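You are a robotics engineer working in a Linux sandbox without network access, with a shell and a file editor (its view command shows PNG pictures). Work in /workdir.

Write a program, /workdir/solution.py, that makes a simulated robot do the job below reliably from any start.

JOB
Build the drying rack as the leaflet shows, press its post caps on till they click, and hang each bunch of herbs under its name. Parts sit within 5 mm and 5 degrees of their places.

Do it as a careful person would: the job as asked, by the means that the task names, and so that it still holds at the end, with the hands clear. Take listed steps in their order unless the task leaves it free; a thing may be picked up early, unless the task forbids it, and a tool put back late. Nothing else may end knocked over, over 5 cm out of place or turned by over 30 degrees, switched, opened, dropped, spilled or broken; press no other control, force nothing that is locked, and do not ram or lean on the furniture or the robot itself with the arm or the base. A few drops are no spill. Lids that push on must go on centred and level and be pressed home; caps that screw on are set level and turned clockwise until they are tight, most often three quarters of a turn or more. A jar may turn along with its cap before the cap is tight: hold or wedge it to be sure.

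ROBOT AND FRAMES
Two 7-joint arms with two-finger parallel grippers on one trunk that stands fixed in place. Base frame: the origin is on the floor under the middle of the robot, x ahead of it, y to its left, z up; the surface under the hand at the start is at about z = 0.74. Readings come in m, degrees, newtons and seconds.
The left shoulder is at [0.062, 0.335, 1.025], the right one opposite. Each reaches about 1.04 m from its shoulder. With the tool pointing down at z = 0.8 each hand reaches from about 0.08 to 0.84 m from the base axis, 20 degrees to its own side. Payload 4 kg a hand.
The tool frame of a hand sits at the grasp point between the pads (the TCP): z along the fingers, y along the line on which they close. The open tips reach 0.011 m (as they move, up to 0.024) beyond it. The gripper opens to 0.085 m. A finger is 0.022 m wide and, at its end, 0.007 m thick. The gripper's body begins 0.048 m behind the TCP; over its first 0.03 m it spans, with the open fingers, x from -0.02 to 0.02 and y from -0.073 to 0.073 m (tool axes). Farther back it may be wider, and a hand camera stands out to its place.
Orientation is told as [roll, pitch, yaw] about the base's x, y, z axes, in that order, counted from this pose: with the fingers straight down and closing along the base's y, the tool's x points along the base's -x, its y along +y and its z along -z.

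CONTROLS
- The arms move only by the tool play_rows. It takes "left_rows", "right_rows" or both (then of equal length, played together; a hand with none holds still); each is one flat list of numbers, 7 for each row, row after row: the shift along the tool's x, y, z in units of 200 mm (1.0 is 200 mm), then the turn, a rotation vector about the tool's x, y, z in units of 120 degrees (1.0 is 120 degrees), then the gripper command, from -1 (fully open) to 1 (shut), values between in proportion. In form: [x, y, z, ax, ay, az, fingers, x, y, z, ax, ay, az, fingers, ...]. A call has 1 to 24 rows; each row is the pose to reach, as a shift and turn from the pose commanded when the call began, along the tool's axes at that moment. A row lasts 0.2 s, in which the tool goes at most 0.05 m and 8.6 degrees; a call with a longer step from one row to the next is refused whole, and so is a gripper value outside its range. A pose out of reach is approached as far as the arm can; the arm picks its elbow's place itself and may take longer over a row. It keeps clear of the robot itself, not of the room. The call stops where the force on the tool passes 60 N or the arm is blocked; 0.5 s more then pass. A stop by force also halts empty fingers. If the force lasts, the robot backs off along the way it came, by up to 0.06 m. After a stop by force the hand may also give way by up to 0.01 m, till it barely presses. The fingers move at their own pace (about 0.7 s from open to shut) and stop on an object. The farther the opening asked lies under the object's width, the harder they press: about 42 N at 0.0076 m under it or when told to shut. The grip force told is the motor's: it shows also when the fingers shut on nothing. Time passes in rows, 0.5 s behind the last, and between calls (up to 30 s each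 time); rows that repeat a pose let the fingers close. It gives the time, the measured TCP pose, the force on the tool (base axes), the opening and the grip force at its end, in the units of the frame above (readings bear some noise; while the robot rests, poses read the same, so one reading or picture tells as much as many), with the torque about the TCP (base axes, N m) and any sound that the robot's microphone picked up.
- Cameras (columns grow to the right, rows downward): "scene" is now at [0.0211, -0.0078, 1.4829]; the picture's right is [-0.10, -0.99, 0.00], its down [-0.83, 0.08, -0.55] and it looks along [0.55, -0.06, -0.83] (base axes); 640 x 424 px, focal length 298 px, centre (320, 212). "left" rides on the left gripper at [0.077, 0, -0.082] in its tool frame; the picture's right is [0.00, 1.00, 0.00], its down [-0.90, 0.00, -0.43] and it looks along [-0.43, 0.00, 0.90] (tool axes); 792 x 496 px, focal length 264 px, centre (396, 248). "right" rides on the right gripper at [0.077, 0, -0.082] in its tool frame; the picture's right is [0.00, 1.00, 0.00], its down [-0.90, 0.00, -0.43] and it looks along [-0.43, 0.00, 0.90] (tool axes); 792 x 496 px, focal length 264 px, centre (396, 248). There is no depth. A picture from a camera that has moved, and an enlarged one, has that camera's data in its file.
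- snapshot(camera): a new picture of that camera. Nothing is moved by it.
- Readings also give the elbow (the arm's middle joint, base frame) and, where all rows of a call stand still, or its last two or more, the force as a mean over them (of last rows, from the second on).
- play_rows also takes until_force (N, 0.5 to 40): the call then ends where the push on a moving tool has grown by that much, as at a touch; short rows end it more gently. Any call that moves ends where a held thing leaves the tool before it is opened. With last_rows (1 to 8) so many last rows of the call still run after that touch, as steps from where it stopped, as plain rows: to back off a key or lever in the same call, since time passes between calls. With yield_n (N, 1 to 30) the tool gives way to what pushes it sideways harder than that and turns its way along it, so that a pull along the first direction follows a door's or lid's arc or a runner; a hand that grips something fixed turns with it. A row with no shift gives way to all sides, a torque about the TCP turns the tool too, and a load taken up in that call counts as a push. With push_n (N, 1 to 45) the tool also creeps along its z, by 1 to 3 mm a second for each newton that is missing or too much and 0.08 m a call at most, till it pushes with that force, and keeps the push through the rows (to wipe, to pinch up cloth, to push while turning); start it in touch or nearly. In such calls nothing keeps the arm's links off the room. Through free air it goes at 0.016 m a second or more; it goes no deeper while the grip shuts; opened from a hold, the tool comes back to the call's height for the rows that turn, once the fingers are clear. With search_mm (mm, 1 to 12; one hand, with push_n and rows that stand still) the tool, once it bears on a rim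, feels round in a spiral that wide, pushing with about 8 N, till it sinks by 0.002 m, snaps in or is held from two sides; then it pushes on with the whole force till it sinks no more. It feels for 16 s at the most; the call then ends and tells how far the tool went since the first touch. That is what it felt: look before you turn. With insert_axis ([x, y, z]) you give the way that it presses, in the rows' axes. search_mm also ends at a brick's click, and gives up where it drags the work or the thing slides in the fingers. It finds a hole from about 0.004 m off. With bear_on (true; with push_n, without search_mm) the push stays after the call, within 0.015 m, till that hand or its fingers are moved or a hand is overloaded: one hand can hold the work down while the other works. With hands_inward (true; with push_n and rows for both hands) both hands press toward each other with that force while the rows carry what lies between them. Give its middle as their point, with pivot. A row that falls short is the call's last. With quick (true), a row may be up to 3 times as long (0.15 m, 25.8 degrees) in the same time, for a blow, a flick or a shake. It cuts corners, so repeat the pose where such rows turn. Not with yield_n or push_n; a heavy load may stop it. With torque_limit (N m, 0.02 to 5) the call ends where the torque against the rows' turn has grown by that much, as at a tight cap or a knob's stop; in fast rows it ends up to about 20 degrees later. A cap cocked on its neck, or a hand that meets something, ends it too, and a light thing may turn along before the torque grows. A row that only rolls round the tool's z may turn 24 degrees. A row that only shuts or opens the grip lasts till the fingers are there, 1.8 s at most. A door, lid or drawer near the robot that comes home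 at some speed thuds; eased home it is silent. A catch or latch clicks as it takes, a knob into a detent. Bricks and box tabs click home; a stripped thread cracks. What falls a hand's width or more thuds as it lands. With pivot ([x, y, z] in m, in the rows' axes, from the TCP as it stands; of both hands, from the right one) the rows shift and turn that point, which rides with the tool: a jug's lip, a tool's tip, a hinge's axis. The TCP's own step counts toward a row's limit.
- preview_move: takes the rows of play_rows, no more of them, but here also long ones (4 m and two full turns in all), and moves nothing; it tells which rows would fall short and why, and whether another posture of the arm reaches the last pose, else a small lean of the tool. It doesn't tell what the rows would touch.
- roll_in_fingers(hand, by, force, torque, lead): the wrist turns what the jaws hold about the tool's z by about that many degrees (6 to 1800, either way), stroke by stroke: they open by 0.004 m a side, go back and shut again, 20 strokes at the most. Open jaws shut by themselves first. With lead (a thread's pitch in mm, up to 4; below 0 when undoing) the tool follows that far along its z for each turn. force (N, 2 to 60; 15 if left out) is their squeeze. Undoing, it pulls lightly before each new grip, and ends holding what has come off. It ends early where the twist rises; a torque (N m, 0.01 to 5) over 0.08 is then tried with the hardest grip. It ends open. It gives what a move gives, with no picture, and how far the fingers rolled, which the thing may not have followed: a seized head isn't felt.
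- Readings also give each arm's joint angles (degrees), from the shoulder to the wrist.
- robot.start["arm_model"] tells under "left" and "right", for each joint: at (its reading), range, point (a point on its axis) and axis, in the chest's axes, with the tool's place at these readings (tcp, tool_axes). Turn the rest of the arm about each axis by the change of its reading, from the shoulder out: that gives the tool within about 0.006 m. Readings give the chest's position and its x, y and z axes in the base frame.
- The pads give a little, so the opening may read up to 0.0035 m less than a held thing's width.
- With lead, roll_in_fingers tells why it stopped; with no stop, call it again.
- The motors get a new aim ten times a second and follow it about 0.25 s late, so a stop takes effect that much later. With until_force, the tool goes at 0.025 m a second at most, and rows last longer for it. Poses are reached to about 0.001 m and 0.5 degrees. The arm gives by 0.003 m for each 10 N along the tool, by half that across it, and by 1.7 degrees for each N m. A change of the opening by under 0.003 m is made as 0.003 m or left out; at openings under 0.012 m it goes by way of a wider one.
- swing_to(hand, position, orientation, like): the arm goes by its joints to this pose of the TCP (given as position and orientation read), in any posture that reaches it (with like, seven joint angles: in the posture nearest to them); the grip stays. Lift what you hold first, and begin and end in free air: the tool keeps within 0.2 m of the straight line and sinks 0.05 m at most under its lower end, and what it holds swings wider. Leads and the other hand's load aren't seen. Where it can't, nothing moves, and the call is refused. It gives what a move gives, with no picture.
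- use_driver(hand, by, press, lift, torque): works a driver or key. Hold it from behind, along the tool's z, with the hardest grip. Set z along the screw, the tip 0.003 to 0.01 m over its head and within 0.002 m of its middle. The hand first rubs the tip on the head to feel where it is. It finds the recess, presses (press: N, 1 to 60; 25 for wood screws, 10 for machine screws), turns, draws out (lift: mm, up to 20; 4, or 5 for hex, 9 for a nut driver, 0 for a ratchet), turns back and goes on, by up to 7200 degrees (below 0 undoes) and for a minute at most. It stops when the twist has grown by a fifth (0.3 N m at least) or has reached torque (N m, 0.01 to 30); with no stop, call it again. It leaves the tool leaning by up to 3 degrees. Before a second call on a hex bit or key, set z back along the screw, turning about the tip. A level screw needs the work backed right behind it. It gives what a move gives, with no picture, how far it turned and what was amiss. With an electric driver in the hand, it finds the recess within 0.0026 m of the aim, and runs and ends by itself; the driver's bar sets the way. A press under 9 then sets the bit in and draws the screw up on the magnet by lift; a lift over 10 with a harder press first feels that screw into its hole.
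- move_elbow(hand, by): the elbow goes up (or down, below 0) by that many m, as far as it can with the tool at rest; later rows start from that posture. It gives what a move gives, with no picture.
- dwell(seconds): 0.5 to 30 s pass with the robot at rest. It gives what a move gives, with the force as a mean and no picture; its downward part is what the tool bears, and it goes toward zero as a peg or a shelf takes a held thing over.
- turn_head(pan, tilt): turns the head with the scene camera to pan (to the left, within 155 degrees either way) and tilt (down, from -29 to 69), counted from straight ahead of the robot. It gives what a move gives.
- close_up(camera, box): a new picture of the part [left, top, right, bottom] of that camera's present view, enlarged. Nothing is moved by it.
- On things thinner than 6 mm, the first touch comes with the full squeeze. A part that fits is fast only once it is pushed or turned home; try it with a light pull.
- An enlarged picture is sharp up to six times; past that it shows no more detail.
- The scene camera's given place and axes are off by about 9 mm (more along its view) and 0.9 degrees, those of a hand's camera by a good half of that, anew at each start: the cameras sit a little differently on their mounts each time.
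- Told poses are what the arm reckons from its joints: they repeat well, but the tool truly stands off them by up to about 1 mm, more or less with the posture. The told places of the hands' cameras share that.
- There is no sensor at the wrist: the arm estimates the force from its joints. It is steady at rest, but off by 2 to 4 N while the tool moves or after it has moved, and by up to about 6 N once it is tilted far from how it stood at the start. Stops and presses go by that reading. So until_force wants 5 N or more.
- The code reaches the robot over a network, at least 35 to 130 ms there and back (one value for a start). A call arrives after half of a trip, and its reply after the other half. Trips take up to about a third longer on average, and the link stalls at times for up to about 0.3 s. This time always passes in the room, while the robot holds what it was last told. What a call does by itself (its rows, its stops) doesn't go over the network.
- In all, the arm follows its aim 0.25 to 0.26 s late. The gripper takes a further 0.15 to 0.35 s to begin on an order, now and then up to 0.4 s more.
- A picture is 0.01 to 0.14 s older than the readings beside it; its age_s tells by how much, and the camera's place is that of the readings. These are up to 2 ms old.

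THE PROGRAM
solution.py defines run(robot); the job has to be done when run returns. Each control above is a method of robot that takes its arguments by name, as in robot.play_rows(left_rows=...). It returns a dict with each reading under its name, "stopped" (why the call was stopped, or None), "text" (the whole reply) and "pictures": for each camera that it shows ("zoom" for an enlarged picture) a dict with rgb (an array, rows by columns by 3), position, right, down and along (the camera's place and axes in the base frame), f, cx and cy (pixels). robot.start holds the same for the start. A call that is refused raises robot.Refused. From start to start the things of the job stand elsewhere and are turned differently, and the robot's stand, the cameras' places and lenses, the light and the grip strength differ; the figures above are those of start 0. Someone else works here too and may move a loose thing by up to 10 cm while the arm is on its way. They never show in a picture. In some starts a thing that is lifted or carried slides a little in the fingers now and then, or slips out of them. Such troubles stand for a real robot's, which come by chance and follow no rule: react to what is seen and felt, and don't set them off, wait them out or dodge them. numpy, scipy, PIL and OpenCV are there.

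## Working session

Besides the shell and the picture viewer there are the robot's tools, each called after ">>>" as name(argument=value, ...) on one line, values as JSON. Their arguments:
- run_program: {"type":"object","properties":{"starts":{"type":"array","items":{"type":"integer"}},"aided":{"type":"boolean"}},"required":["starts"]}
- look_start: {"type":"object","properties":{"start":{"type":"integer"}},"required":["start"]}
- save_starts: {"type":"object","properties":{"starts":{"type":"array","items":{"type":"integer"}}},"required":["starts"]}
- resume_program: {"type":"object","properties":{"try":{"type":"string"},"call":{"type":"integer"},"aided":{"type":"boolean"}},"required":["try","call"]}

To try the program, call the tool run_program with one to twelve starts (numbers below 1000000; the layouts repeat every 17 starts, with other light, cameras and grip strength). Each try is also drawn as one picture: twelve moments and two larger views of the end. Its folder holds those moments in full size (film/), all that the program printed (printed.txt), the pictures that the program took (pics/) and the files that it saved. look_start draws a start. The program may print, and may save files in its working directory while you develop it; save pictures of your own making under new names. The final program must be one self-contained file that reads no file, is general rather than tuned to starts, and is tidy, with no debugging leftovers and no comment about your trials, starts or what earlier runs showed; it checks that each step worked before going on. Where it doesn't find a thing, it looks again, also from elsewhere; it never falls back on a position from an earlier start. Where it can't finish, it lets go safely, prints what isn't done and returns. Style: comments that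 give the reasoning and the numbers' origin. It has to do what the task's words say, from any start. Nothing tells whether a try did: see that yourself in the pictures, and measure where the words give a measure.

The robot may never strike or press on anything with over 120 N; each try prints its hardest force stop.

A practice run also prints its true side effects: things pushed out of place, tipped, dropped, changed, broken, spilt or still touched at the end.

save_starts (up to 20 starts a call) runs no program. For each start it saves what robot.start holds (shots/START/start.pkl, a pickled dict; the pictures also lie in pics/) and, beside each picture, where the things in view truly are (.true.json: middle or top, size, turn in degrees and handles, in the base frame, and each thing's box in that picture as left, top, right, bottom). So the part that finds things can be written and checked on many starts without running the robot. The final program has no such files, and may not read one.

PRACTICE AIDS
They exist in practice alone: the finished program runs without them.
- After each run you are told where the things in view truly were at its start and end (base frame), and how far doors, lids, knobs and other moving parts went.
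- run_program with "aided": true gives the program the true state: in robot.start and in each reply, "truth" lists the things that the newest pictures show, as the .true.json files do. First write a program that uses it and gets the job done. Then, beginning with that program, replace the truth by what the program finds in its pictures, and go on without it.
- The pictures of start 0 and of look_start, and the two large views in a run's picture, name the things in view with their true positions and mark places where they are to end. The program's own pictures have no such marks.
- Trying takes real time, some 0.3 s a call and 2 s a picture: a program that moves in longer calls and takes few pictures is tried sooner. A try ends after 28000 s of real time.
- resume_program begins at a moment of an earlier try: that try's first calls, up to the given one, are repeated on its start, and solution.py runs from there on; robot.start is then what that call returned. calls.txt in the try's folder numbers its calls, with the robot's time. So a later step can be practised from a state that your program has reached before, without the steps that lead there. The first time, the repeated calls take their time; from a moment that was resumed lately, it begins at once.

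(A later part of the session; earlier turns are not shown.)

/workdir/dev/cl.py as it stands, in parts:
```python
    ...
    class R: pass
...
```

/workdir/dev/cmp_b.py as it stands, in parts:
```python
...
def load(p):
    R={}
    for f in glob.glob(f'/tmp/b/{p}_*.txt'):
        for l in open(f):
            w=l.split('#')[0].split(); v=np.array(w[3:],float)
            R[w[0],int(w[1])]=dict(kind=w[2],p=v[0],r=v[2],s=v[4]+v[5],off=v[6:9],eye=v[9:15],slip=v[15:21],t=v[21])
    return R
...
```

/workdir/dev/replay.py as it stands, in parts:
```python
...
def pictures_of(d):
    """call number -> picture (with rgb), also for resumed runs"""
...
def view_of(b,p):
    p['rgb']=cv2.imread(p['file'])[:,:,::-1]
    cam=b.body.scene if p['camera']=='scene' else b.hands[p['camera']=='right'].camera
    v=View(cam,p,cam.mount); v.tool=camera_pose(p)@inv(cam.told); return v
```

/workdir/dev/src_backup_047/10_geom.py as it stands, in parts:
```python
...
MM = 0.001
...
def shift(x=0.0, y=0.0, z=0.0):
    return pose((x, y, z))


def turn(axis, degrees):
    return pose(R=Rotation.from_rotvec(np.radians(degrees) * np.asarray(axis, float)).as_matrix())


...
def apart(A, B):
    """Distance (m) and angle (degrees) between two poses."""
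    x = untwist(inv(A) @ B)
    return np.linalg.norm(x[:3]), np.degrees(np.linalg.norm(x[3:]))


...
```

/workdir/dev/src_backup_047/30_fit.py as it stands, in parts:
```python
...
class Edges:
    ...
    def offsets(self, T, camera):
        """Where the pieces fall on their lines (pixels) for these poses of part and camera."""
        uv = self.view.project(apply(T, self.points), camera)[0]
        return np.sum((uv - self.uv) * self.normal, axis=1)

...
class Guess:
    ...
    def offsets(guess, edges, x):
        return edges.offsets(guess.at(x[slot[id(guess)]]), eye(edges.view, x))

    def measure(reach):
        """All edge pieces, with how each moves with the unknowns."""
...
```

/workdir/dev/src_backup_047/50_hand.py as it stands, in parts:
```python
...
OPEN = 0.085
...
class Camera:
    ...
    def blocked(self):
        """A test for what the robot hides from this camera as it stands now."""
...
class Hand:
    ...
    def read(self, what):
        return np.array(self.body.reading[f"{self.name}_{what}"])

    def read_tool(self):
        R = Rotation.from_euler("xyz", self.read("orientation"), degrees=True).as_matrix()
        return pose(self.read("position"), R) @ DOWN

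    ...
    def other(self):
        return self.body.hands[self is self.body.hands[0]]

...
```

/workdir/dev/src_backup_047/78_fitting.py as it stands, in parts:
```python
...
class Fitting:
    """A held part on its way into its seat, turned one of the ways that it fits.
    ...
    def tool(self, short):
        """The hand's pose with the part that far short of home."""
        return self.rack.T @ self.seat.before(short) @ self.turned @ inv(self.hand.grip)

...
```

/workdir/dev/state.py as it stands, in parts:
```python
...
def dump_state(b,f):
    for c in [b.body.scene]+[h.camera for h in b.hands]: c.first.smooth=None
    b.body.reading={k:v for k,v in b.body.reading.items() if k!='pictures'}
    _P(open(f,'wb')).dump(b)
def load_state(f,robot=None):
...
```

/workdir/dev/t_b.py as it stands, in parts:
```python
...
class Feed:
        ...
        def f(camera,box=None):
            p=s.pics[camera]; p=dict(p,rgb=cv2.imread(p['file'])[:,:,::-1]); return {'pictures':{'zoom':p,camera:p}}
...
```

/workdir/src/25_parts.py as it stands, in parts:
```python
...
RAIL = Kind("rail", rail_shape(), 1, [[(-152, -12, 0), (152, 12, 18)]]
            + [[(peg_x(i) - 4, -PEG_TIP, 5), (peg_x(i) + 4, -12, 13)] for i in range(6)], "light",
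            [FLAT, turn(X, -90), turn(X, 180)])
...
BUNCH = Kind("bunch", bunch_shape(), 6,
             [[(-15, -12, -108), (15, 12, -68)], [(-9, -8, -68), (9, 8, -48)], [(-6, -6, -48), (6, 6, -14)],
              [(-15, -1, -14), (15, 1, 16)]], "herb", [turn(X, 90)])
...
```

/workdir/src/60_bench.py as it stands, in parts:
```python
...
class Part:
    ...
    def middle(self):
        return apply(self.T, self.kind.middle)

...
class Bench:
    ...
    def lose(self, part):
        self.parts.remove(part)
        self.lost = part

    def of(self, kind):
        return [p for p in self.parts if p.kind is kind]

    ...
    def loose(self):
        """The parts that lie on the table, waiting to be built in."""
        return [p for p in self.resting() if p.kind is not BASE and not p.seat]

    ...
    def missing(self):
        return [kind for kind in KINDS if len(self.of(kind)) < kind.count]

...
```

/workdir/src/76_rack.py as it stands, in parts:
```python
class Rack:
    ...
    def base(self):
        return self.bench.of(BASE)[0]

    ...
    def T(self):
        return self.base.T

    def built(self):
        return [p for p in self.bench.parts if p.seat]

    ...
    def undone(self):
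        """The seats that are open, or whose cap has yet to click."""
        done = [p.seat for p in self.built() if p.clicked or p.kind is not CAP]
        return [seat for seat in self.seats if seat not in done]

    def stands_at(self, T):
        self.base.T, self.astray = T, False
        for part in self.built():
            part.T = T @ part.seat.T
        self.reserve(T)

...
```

```bash
cd /workdir && cat dev/build.py | cut -c1-220; cat > /tmp/g.py <<'E'
exec(open('/workdir/dev/cl.py').read())
B=load_state('/tmp/s200.pkl'); b=B.bench; R=B.rack
for s in R.seats[:8]:
    p=[p for p in b.loose() if p.kind is s.kind][0]; p.seat=s
R.stands_at(shift(.634,.032,b.level)@turn(Z,-81)); R.base.checked=True; B.sited=True; R.astray=True
for p in b.loose():
    if p.kind is BUNCH and abs(p.middle[1]+.16)<.012 and p.middle[0]>.6: p.T=shift(-.182,-.052)@p.T; print('moved')
rail=b.of(RAIL)[0]; rail.T=shift(.63,.49,b.level); b.lose(rail)
for h in B.hands: h.opening=OPEN
dump_state(B,'/workdir/runs/047_start200/state_447.pkl')
E
python3 /tmp/g.py
```

```text
"""build.py clean | dev [stop=N] [resume=runs/X/state_N.pkl] [extra.py]"""
import sys,glob,re,os
src=''.join(open(f).read() for f in sorted(glob.glob('/workdir/src/[0-9]*.py')))
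if sys.argv[1]=='clean':
    src=''.join(l for l in src.splitlines(True) if not l.rstrip().endswith('# dev')).rstrip()+'\n'
    assert 'note(' not in src and 'checkpoint' not in src
else:
    cfg={}
    for f in sys.argv[2:]:
        if f.startswith('stop='): cfg['stop']=int(f[5:])
        elif f.startswith('troubles='): cfg['troubles']=int(f[9:])
        elif f.startswith('hook='): cfg['hook']=os.path.abspath(f[5:])
        elif f.startswith('resume='): cfg.setdefault('resume',[]).append(os.path.abspath(f[7:])); assert os.path.exists(f[7:])
        else: src+='\n\n'+open(f).read()
    src+=f'\n\n_CFG={cfg}\n'+open('/workdir/dev/state.py').read()+open('/workdir/dev/tail.py').read()
compile(src,'solution.py','exec')
open('/workdir/solution.py','w').write(src); print(len(src.splitlines()),'lines')
moved
```

```bash
cd /workdir && cat dev/tail.py | cut -c1-200 | tail -45; python3 dev/build.py dev troubles=8 stop=10 resume=runs/047_start200/state_447.pkl
```

```text
    r=dict(r); r['pictures']={k:{a:b for a,b in p.items() if a!='rgb'} for k,p in r.get('pictures',{}).items()}; return r
class _Proxy:
    def __init__(s,robot): s._r=robot; s.start=robot.start; s.Refused=robot.Refused
    def __getattr__(s,name):
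        def f(**kw):
            try: r=getattr(s._r,name)(**kw)
            except s.Refused as e:
                _L.append((name,kw,dict(refused=str(e)))); note('REFUSED',e); raise
            _S['t']=r.get('time',_S['t']); _S['pics']+=bool(r.get('pictures'))
            _L.append((name,kw,_light(r)))
            odd=[l for l in r.get('text','').split('\n') if not l.startswith(('left_','right_','time','chest','head pan','left joints','right joints','taken','stopped in row','stops so far')) and 'cx 
            if r.get('stopped') and 'as much as was asked' not in str(r['stopped']): odd.append(str(r['stopped']))
            if odd: note('REPLY',' | '.join(odd)[:300])
            return r
        return f
_run=run
def run(robot):
    t0=_tm.time(); c0=_tm.process_time(); P=_Proxy(robot)
    try:
        if _CFG.get('resume'):
            f,b=min(((f,load_state(f,P)) for f in _CFG['resume']),key=lambda o:abs(o[1].body.reading['time']-robot.start['time']))
            _S['base']=int(f.split('_')[-1][:-4])
            if _CFG.get('hook'): exec(open(_CFG['hook']).read(),dict(globals(),b=b))
            b.work(); b.stand_down()
        else: _run(P)
    except _Stop: pass
    except Exception: print(_tb.format_exc()[-150:]); note(_tb.format_exc())
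    finally:
        _pk.dump((_light(robot.start),_L),open('log.pkl','wb'))
        print('real',round(_tm.time()-t0),'cpu',round(_tm.process_time()-c0),'calls',len(_L),_S)
def _overlay(v,items,others=()):
    im=np.clip(255*(v.smooth[:,:,::-1]/255)**0.8,0,255).astype(np.uint8).copy()
    for s,T,keep in items:
        e=Edges(v,s,T,1.5*MM,[o[:2] for o in items if o[1] is not T]+list(others),keep)
        if not len(e.uv): continue
        p,w=e.nearest(0*e.step,0.35*MM)
        for uv,ww in zip(e.uv,w): cv2.circle(im,tuple(int(round(c*16)) for c in uv),16,(0,255,0) if ww>.25 else (0,0,255),-1,cv2.LINE_AA,4)
    return im
def show(views,guesses,others=(),watcher=None,eye=None):
    t=_tm.process_time(); ims=[]
    for v in views:
        v=copy.copy(v)
        if v.camera is watcher: v.T=v.T@eye.T
        ims.append(_overlay(v,[(g.shape,g.T,g.keep) for g in guesses],others))
    cv2.imwrite(f'fit_{len(_L)+_S["base"]:04d}.jpg',np.hstack(ims),[cv2.IMWRITE_JPEG_QUALITY,88])
2910 lines
```

```bash
cd /workdir && cat > /tmp/hook.py <<'E'
b.body.reading=b.body.robot.start
for h in b.hands: h.tool=h.read_tool()
E
grep -n "stop" dev/tail.py | cut -c1-200; python3 dev/build.py dev troubles=8 stop=10 hook=/tmp/hook.py resume=runs/047_start200/state_447.pkl; sed -n 446,449p runs/047_start200/calls.txt
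```

```text
12:    if _CFG.get('stop') is not None and len(b.rack.built())>=_CFG['stop'] and b.bench.reserved: raise _Stop()
24:            odd=[l for l in r.get('text','').split('\n') if not l.startswith(('left_','right_','time','chest','head pan','left joints','right joints','taken','stopped in row','stops so far')) and '
25:            if r.get('stopped') and 'as much as was asked' not in str(r['stopped']): odd.append(str(r['stopped']))
2910 lines
446 866.3 s play_rows
447 867.8 s play_rows
448 867.9 s snapshot
449 874.0 s play_rows
```

>>> resume_program(try="047_start200", call=447)

```text
start 200: the program ran to its end; ended at 868 s after 0 calls; force stops 0; side effects: none; picture: runs/049_start200/film.png
truly, at the start (base frame, m): rack base middle [0.693, 0.032, 0.757], turned -91.0 degrees; rack post middle [0.452, 0.041, 0.75], turned 92.0 degrees; drying screen middle [0.608, 0.284, 0.748], turned 6.0 degrees; wooden key middle [0.439, -0.293, 0.746], turned 7.0 degrees; wooden key middle [0.793, -0.113, 0.746], turned 174.0 degrees; rack post middle [0.503, 0.065, 0.75], turned 90.0 degrees; drying screen middle [0.573, 0.449, 0.748], turned -6.0 degrees; wooden key middle [0.473, -0.432, 0.746], turned 133.0 degrees; wooden key middle [0.778, -0.439, 0.746], turned 116.0 degrees; lavender bunch middle [0.703, -0.213, 0.752], turned -94.0 degrees; marigold bunch middle [0.52, -0.144, 0.752], turned -86.0 degrees; mint bunch middle [0.737, -0.293, 0.752], turned -75.0 degrees; rose bunch middle [0.569, -0.337, 0.752], turned -105.0 degrees; chamomile bunch middle [0.686, -0.16, 0.752], turned -90.0 degrees; cornflower bunch middle [0.553, -0.259, 0.752], turned -92.0 degrees; peg rail middle [0.569, 0.049, 0.749], turned -94.0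 degrees
truly, at the end (base frame, m): rack base middle [0.634, 0.032, 0.757], turned -81.0 degrees; rack post middle [0.654, -0.101, 0.879], turned 99.0 degrees; drying screen middle [0.634, 0.032, 0.852], turned -81.0 degrees; wooden key middle [0.649, -0.102, 0.796], turned -81.0 degrees; wooden key middle [0.649, -0.102, 0.838], turned -81.0 degrees; rack post middle [0.614, 0.166, 0.879], turned 99.0 degrees; drying screen middle [0.634, 0.031, 0.81], turned -81.0 degrees; wooden key middle [0.609, 0.165, 0.796], turned -80.0 degrees; wooden key middle [0.609, 0.164, 0.838], turned -81.0 degrees; lavender bunch middle [0.703, -0.213, 0.752], turned -94.0 degrees; marigold bunch middle [0.52, -0.144, 0.752], turned -86.0 degrees; mint bunch middle [0.737, -0.293, 0.752], turned -75.0 degrees; rose bunch middle [0.569, -0.337, 0.752], turned -105.0 degrees; chamomile bunch middle [0.504, -0.212, 0.752], turned -92.0 degrees; cornflower bunch middle [0.553, -0.259, 0.752], turned -92.0 degrees; peg rail middle [0.629, 0.488, 0.749], turned -138.0 degrees
~~~~^^^^^^^^^^^^^^^^^^^^^^^^^^^^^^^^^^^^^^^^^^^^^^^
  File "<string>", line 1, in <module>
AttributeError: 'NoneType' object has no attribute 'start'

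real 0 cpu 0 calls 0 {'t': 0, 'pics': 0, 'base': 447}
```

```bash
cd /workdir && sed -i 's/^dump_state/B.body.robot=Replay.__new__(Replay); B.body.robot.__dict__.update(i=0,L=[])\ndump_state/' /tmp/g.py && python3 /tmp/g.py && python3 - <<'E'
exec(open('/workdir/dev/cl.py').read())
B=load_state('/workdir/runs/047_start200/state_447.pkl','ROBOT'); print(B.body.robot, len(B.rack.built()), B.bench.missing()[0].name)
E
python3 dev/build.py dev troubles=6 stop=9 hook=/tmp/hook.py resume=runs/047_start200/state_447.pkl
```

```text
moved
ROBOT 8 rail
2910 lines
```

>>> resume_program(try="047_start200", call=447)

```text
start 200: the program ran to its end; ended at 1019 s after 79 calls; force stops 0; side effects: none; picture: runs/050_start200/film.png
truly, at the start (base frame, m): rack base middle [0.693, 0.032, 0.757], turned -91.0 degrees; rack post middle [0.452, 0.041, 0.75], turned 92.0 degrees; drying screen middle [0.608, 0.284, 0.748], turned 6.0 degrees; wooden key middle [0.439, -0.293, 0.746], turned 7.0 degrees; wooden key middle [0.793, -0.113, 0.746], turned 174.0 degrees; rack post middle [0.503, 0.065, 0.75], turned 90.0 degrees; drying screen middle [0.573, 0.449, 0.748], turned -6.0 degrees; wooden key middle [0.473, -0.432, 0.746], turned 133.0 degrees; wooden key middle [0.778, -0.439, 0.746], turned 116.0 degrees; lavender bunch middle [0.703, -0.213, 0.752], turned -94.0 degrees; marigold bunch middle [0.52, -0.144, 0.752], turned -86.0 degrees; mint bunch middle [0.737, -0.293, 0.752], turned -75.0 degrees; rose bunch middle [0.569, -0.337, 0.752], turned -105.0 degrees; chamomile bunch middle [0.686, -0.16, 0.752], turned -90.0 degrees; cornflower bunch middle [0.553, -0.259, 0.752], turned -92.0 degrees; peg rail middle [0.569, 0.049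, 0.749], turned -94.0 degrees
truly, at the end (base frame, m): rack base middle [0.634, 0.032, 0.757], turned -81.0 degrees; rack post middle [0.654, -0.101, 0.879], turned 99.0 degrees; drying screen middle [0.634, 0.032, 0.852], turned -81.0 degrees; wooden key middle [0.649, -0.102, 0.796], turned -81.0 degrees; wooden key middle [0.649, -0.102, 0.838], turned -81.0 degrees; rack post middle [0.614, 0.166, 0.879], turned 99.0 degrees; drying screen middle [0.635, 0.031, 0.81], turned -81.0 degrees; wooden key middle [0.609, 0.165, 0.796], turned -80.0 degrees; wooden key middle [0.609, 0.165, 0.838], turned -81.0 degrees; lavender bunch middle [0.703, -0.213, 0.752], turned -94.0 degrees; marigold bunch middle [0.52, -0.144, 0.752], turned -86.0 degrees; mint bunch middle [0.737, -0.293, 0.752], turned -75.0 degrees; rose bunch middle [0.569, -0.337, 0.752], turned -105.0 degrees; chamomile bunch middle [0.504, -0.212, 0.752], turned -92.0 degrees; cornflower bunch middle [0.553, -0.259, 0.752], turned -92.0 degrees; peg rail middle [0.615, 0.029, 0.994], turned -82.0 degrees
real 309 cpu 37 calls 79 {'t': 1018.9, 'pics': 24, 'base': 447}
```

```bash
cd /workdir; cut -c1-170 runs/050_start200/notes.txt | grep -v " rows " | head -50; python3 dev/build.py clean && awk 'length>120' solution.py && python3 dev/names.py
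```

```text
[447 0s] CHECKPOINT 8
[449 869s] rail [0.78 0.78 0.75 0.75 0.27 0.2  0.18]
[451 876s] rack 0 0.65 618 [ 1.21 -0.32 -0.33 -0.11 -0.06 -0.45]
[451 876s] aside rail 36 6.87 [0.56 0.49 0.77]
[454 892s] confirm rail 0.92 0.88 304 [-0.34 -0.54  0.01 -0.02  0.11 -0.06]
[457 898s] took rail 44.8 27.0 [ 0.2 -1.3 -0.4]
[458 898s] confirm rail 0.83 0.75 245 [ 0.19  0.19 -0.2  -0.03 -0.   -0.07]
[465 914s] confirm rail 0.71 0.89 304 [ 0.08  0.19 -0.42  0.12  0.14 -0.03]
[465 914s] CHECKPOINT 8
[468 919s] lettering 0.1
[468 919s] aside rail 20 5.83 [0.54 0.42 0.75]
[471 929s] others 80.22 [81.49 70.83 65.12 63.67 62.87]
[471 929s] confirm rail 0.9 0.82 262 [ 0.77 -0.51  1.36  0.17 -0.03  0.04]
[474 941s] took rail 18.4 30.9 [-0.5  0.7  0.2]
[475 941s] confirm rail 0.59 0.85 214 [-0.37 -0.42  0.28 -0.17  0.1   0.06]
[482 955s] confirm rail 0.93 0.92 275 [-0.11 -2.08  0.77 -0.    0.07 -0.09]
[482 955s] CHECKPOINT 8
[482 955s] fill the rail left 2.21 [0.54 0.42 0.75]
[485 959s] confirm rail 0.92 0.92 246 [-0.07  0.6   0.3  -0.01  0.02 -0.09]
[489 966s] took rail 24.0 38.1 [ 1.1 -1.  -0.9]
[490 966s] confirm rail 0.92 0.96 268 [-0.65 -0.09  0.33  0.07  0.   -0.18]
[491 969s] CHECKPOINT 8
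[494 981s] watch 55 [ 0.14  0.95 -0.29]
[495 981s] rack 0 0.64 535 [-0.45  0.56  0.48  0.07 -0.02 -0.02]
[497 981s] measure 2 0.74 0.72 85 [-0.04 -0.09  0.05  0.03 -0.09  0.1 ] [-0.28  0.08  1.09  0.1   0.08 -0.21] [-0.6  -0.16 -0.04]
[504 991s] measure 2 0.74 0.75 84 [ 0.02  0.01 -0.04  0.02  0.04  0.01] [-0.15  0.01 -0.03  0.01 -0.01 -0.01] [-0.58 -0.13 -0.08]
[504 991s] aim 12.0 [ 0.3  -0.13 -0.57 -0.99 -0.32 -0.96]
[511 999s] measure 2 0.78 0.77 66 [-0.01  0.01 -0.05 -0.07 -0.01  0.04] [ 0.41 -0.14  0.14  0.   -0.02  0.02] [-0.9  -0.16 -0.14]
[511 999s] aim 4.0 [-0.45  0.22  0.57  0.69  0.39  0.46]
[517 1009s] pushed 17.0 17.73 [ 0.6  1.  -2.7]
[519 1009s] measure 2 0.78 0.77 53 [0.01 0.01 0.   0.06 0.02 0.01] [ 0.05  0.32 -0.06 -0.    0.02 -0.09] [-0.83 -0.23 -0.05]
[519 1009s] reach 19.0 17.82 [ -0.36   0.64 -15.84   0.39   0.74 -17.82]
[520 1014s] pushed -2.0 -1.11 [0.1 0.2 2.9]
[522 1014s] measure 2 0.79 0.67 52 [-0.01 -0.01  0.04  0.09  0.21 -0.01] [-0.75 -0.19  0.11 -0.    0.   -0.1 ] [-0.68 -0.27 -0.26]
[522 1014s] reach 0.0 0.15 [-0.32  0.42 -0.15  0.09  0.47  0.2 ]
[526 1019s] holds the rail 0.78 657 0.73 [ 0.38 -0.16  0.07 -0.19  0.06 -0.11]
[526 1019s] CHECKPOINT 9
2783 lines
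undefined set()
unused ['run']
unknown self attrs set()
unread attrs set()
```

View /workdir/runs/050_start200/film.png

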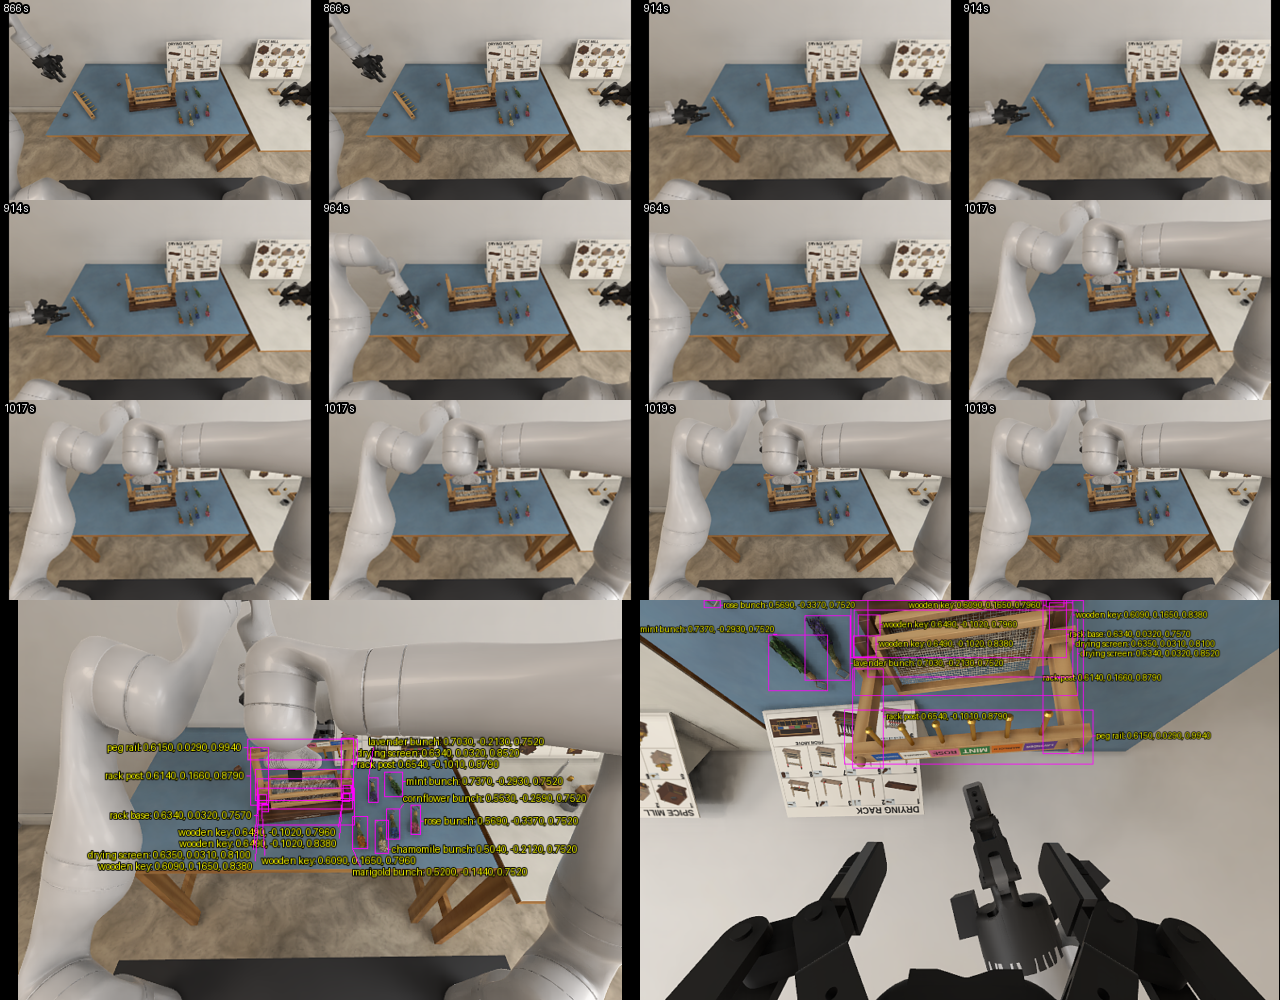

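```bash
cd /workdir && sed -n 40,60p dev/t_b.py | cut -c1-240; cat > /tmp/h.py <<'E'
import os
os.environ['OMP_NUM_THREADS']=os.environ['OPENBLAS_NUM_THREADS']='1'
exec(open('/workdir/dev/cl.py').read())
import re
cv2.setNumThreads(1)
def note(*a): pass
for d in sys.argv[1:]:
    start,L=pickle.load(open(d+'/log.pkl','rb')); pics=pictures_of(d)
    notes=[(int(l.split()[0][1:]),l.split()[2:]) for l in open(d+'/notes.txt') if re.match(r'\[\d+ \d+s\] ',l)]
    F=None; on=False
    for i,(n,w) in enumerate(notes):
        if w[0]=='CHECKPOINT': state=n; F=None; on=w[1]=='6'; pushed=False
        if w[0]=='pushed': pushed=True
        if on and w[0]=='measure' and w[1]=='2':
            if F is None:
                B=load_state(f'{d}/state_{state}.pkl'); hand=[h for h in B.hands if h.load][0]; seat=B.rack.undone()[0]; first=True
            before=F.short if F else 0
            B.body.reading=[r for _,_,r in L[:n] if 'time' in r][-1]
            for h in B.hands: h.tool=h.read_tool()
            vs=[]
            for k in (n-1,n):
                v=view_of(B,pics[k]); v.camera.hand.tool=v.tool; vs.append(v)
            for v in vs: v.blocked=v.camera.blocked()
            if F is None:
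                F=min((Fitting(B.rack,hand,seat,t) for t in seat.turns),key=lambda f:apart(f.tool(0.08),hand.tool)[1]); F.watcher=hand.other.camera
            F.views=lambda T:vs
            F.measure(2.0 if first else 0.7,pushed=max(0,before-F.short)*pushed); first=pushed=False
            nx=notes[i+1][1]; gap=float(nx[1]) if nx[0]=='aim' else None
            new=F.offsets(seat.depth+gap*MM) if gap else F.offsets()
            print(d[-8:],n,'dz',round((B.rack.T[2,3]-B.bench.level)*1000,1),'new',new.ravel()*1000,'old',' '.join(nx) if nx[0] in('aim','reach') else '',flush=True)
E
(timeout 150 python3 /tmp/h.py runs/041_start167 runs/044_start185 > /tmp/o1 2>&1 & timeout 150 python3 /tmp/h.py runs/042_start175 runs/041_start157 > /tmp/o2 2>&1; wait); cat /tmp/o1 /tmp/o2 | cut -c1-170
```

```text
            if k!=2 or (only and n not in only): continue
            if os.environ.get('KIND') and load_state(f'{d}/state_{state}.pkl',feed).rack.undone()[0].kind.name!=os.environ['KIND']: continue
            own=pics[n-1]; B=load_state(f'{d}/state_{state}.pkl',feed); hand=B.hands[own['camera']=='right']; seat=B.rack.undone()[0]
            B.body.reading=[r for _,_,r in L[:n] if 'time' in r][-1]
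            for h in B.hands: h.tool=h.read_tool()
            F=min((Fitting(B.rack,hand,seat,t) for t in seat.turns),key=lambda f:stride(f.tool(seat.depth+0.04),hand.tool,0.01,5))
            F.watcher=hand.other.camera; feed.pics={pics[i]['camera']:pics[i] for i in (n-1,n)}
            t=time.process_time(); res=''; g0=hand.grip.copy(); R_=B.rack.T[:3,:3].copy(); last.clear()
            try: F.measure(2.0)
            except Trouble as e: res=str(e)
            if 'show' not in last: continue
            p,r=last['show'][1]; y=last['show'][4]
            off=(apply(r.T@seat.before(0)@F.turned,F.tips)-apply(p.T,F.tips)).mean(0)@R_/MM
            slip=untwist(shift(z=-0.015)@inv(hand.tool)@p.T@inv(g0)@shift(z=0.015))/spread(1,1)
            f=lambda v:' '.join('%.1f'%x for x in v)
            print(d[5:],n,seat.kind.name,'%.2f'%p.share,p.shown,'%.2f'%r.share,r.shown,'%.1f %.1f'%(p.score,r.score),f(off),f(untwist(y.T)/spread(1,1)),f(slip),'%.1f'%(time.process_time()-t),'#',res,file=out,flush=True)
            if os.environ.get('PIC'): draw(f'/tmp/fit_{os.environ["PIC"]}_{n}.jpg')
start167 281 dz -2.4 new [ 77.07 -10.29  -2.76] old 
start167 285 dz -2.7 new [ 1.55 -0.14  0.06] old aim 12.0 [ 1.62 -0.15 0.02]
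start167 289 dz -2.4 new [ 0.32 -0.36  0.5 ] old aim 4.0 [ 0.36 -0.36 0.48]
start167 293 dz -2.6 new [32.63 -3.85 -0.15] old reach 35.0 32.87 [32.64 -3.89 -0.15]
start167 296 dz -4.0 new [ 1.19  0.17 -1.74] old reach 0.0 1.17 [ 1.15 -0.05 -2.15]
start185 308 dz -2.1 new [ 86.88 -15.75   0.57] old 
start185 312 dz -2.4 new [-1.21 -0.53 -0.23] old aim 12.0 [-2.56 -0.25 -0.11]
start185 315 dz -2.1 new [ 0.91 -0.33  0.41] old aim 4.0 [ 0.73 -0.24 0.43]
start185 319 dz -4.3 new [35.21 -5.39 -2.38] old reach 35.0 35.58 [35.18 -5.33 -2.27]
start185 323 dz -3.7 new [ 1.74 -0.34 -2.27] old reach 0.0 -0.23 [-0.35 -0.01 -3.78]
start175 287 dz -2.4 new [80.55  6.15 -0.29] old 
start175 291 dz -2.0 new [-1.18  0.26  0.82] old aim 12.0 [-1.18 0.25 0.82]
start175 294 dz -0.4 new [-0.35 -1.16  0.95] old aim 4.0 [ 0.03 -1.2 0.31]
start175 298 dz -0.9 new [-0.25  0.99  0.02] old aim 4.0 [ 0.16 0.99 -1.58]
start175 302 dz -1.8 new [32.61  2.75  0.18] old reach 35.0 33.05 [32.94 2.65 -0.17]
start175 305 dz -3.5 new [ 0.04  0.68 -2.63] old reach 0.0 0.31 [ 0.26 0.36 -3.04]
start157 266 dz 0.5 new [81.77  2.48 -2.35] old 
start157 270 dz 0.2 new [0.22 0.23 0.28] old aim 12.0 [0.22 0.23 0.28]
start157 274 dz -2.5 new [35.64  0.4  -3.02] old reach 35.0 35.66 [35.64 0.4 -3.02]
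start157 278 dz -3.5 new [ 0.64 -0.47 -3.96] old reach 0.0 0.51 [ 0.49 -0.46 -4.15]
```

```bash
cd /workdir && wc -l solution.py && python3 -c "import ast;ast.parse(open('solution.py').read())" && grep -c "# dev" solution.py; python3 dev/names.py
```

```text
2783 solution.py
0
undefined set()
unused ['run']
unknown self attrs set()
unread attrs set()
```

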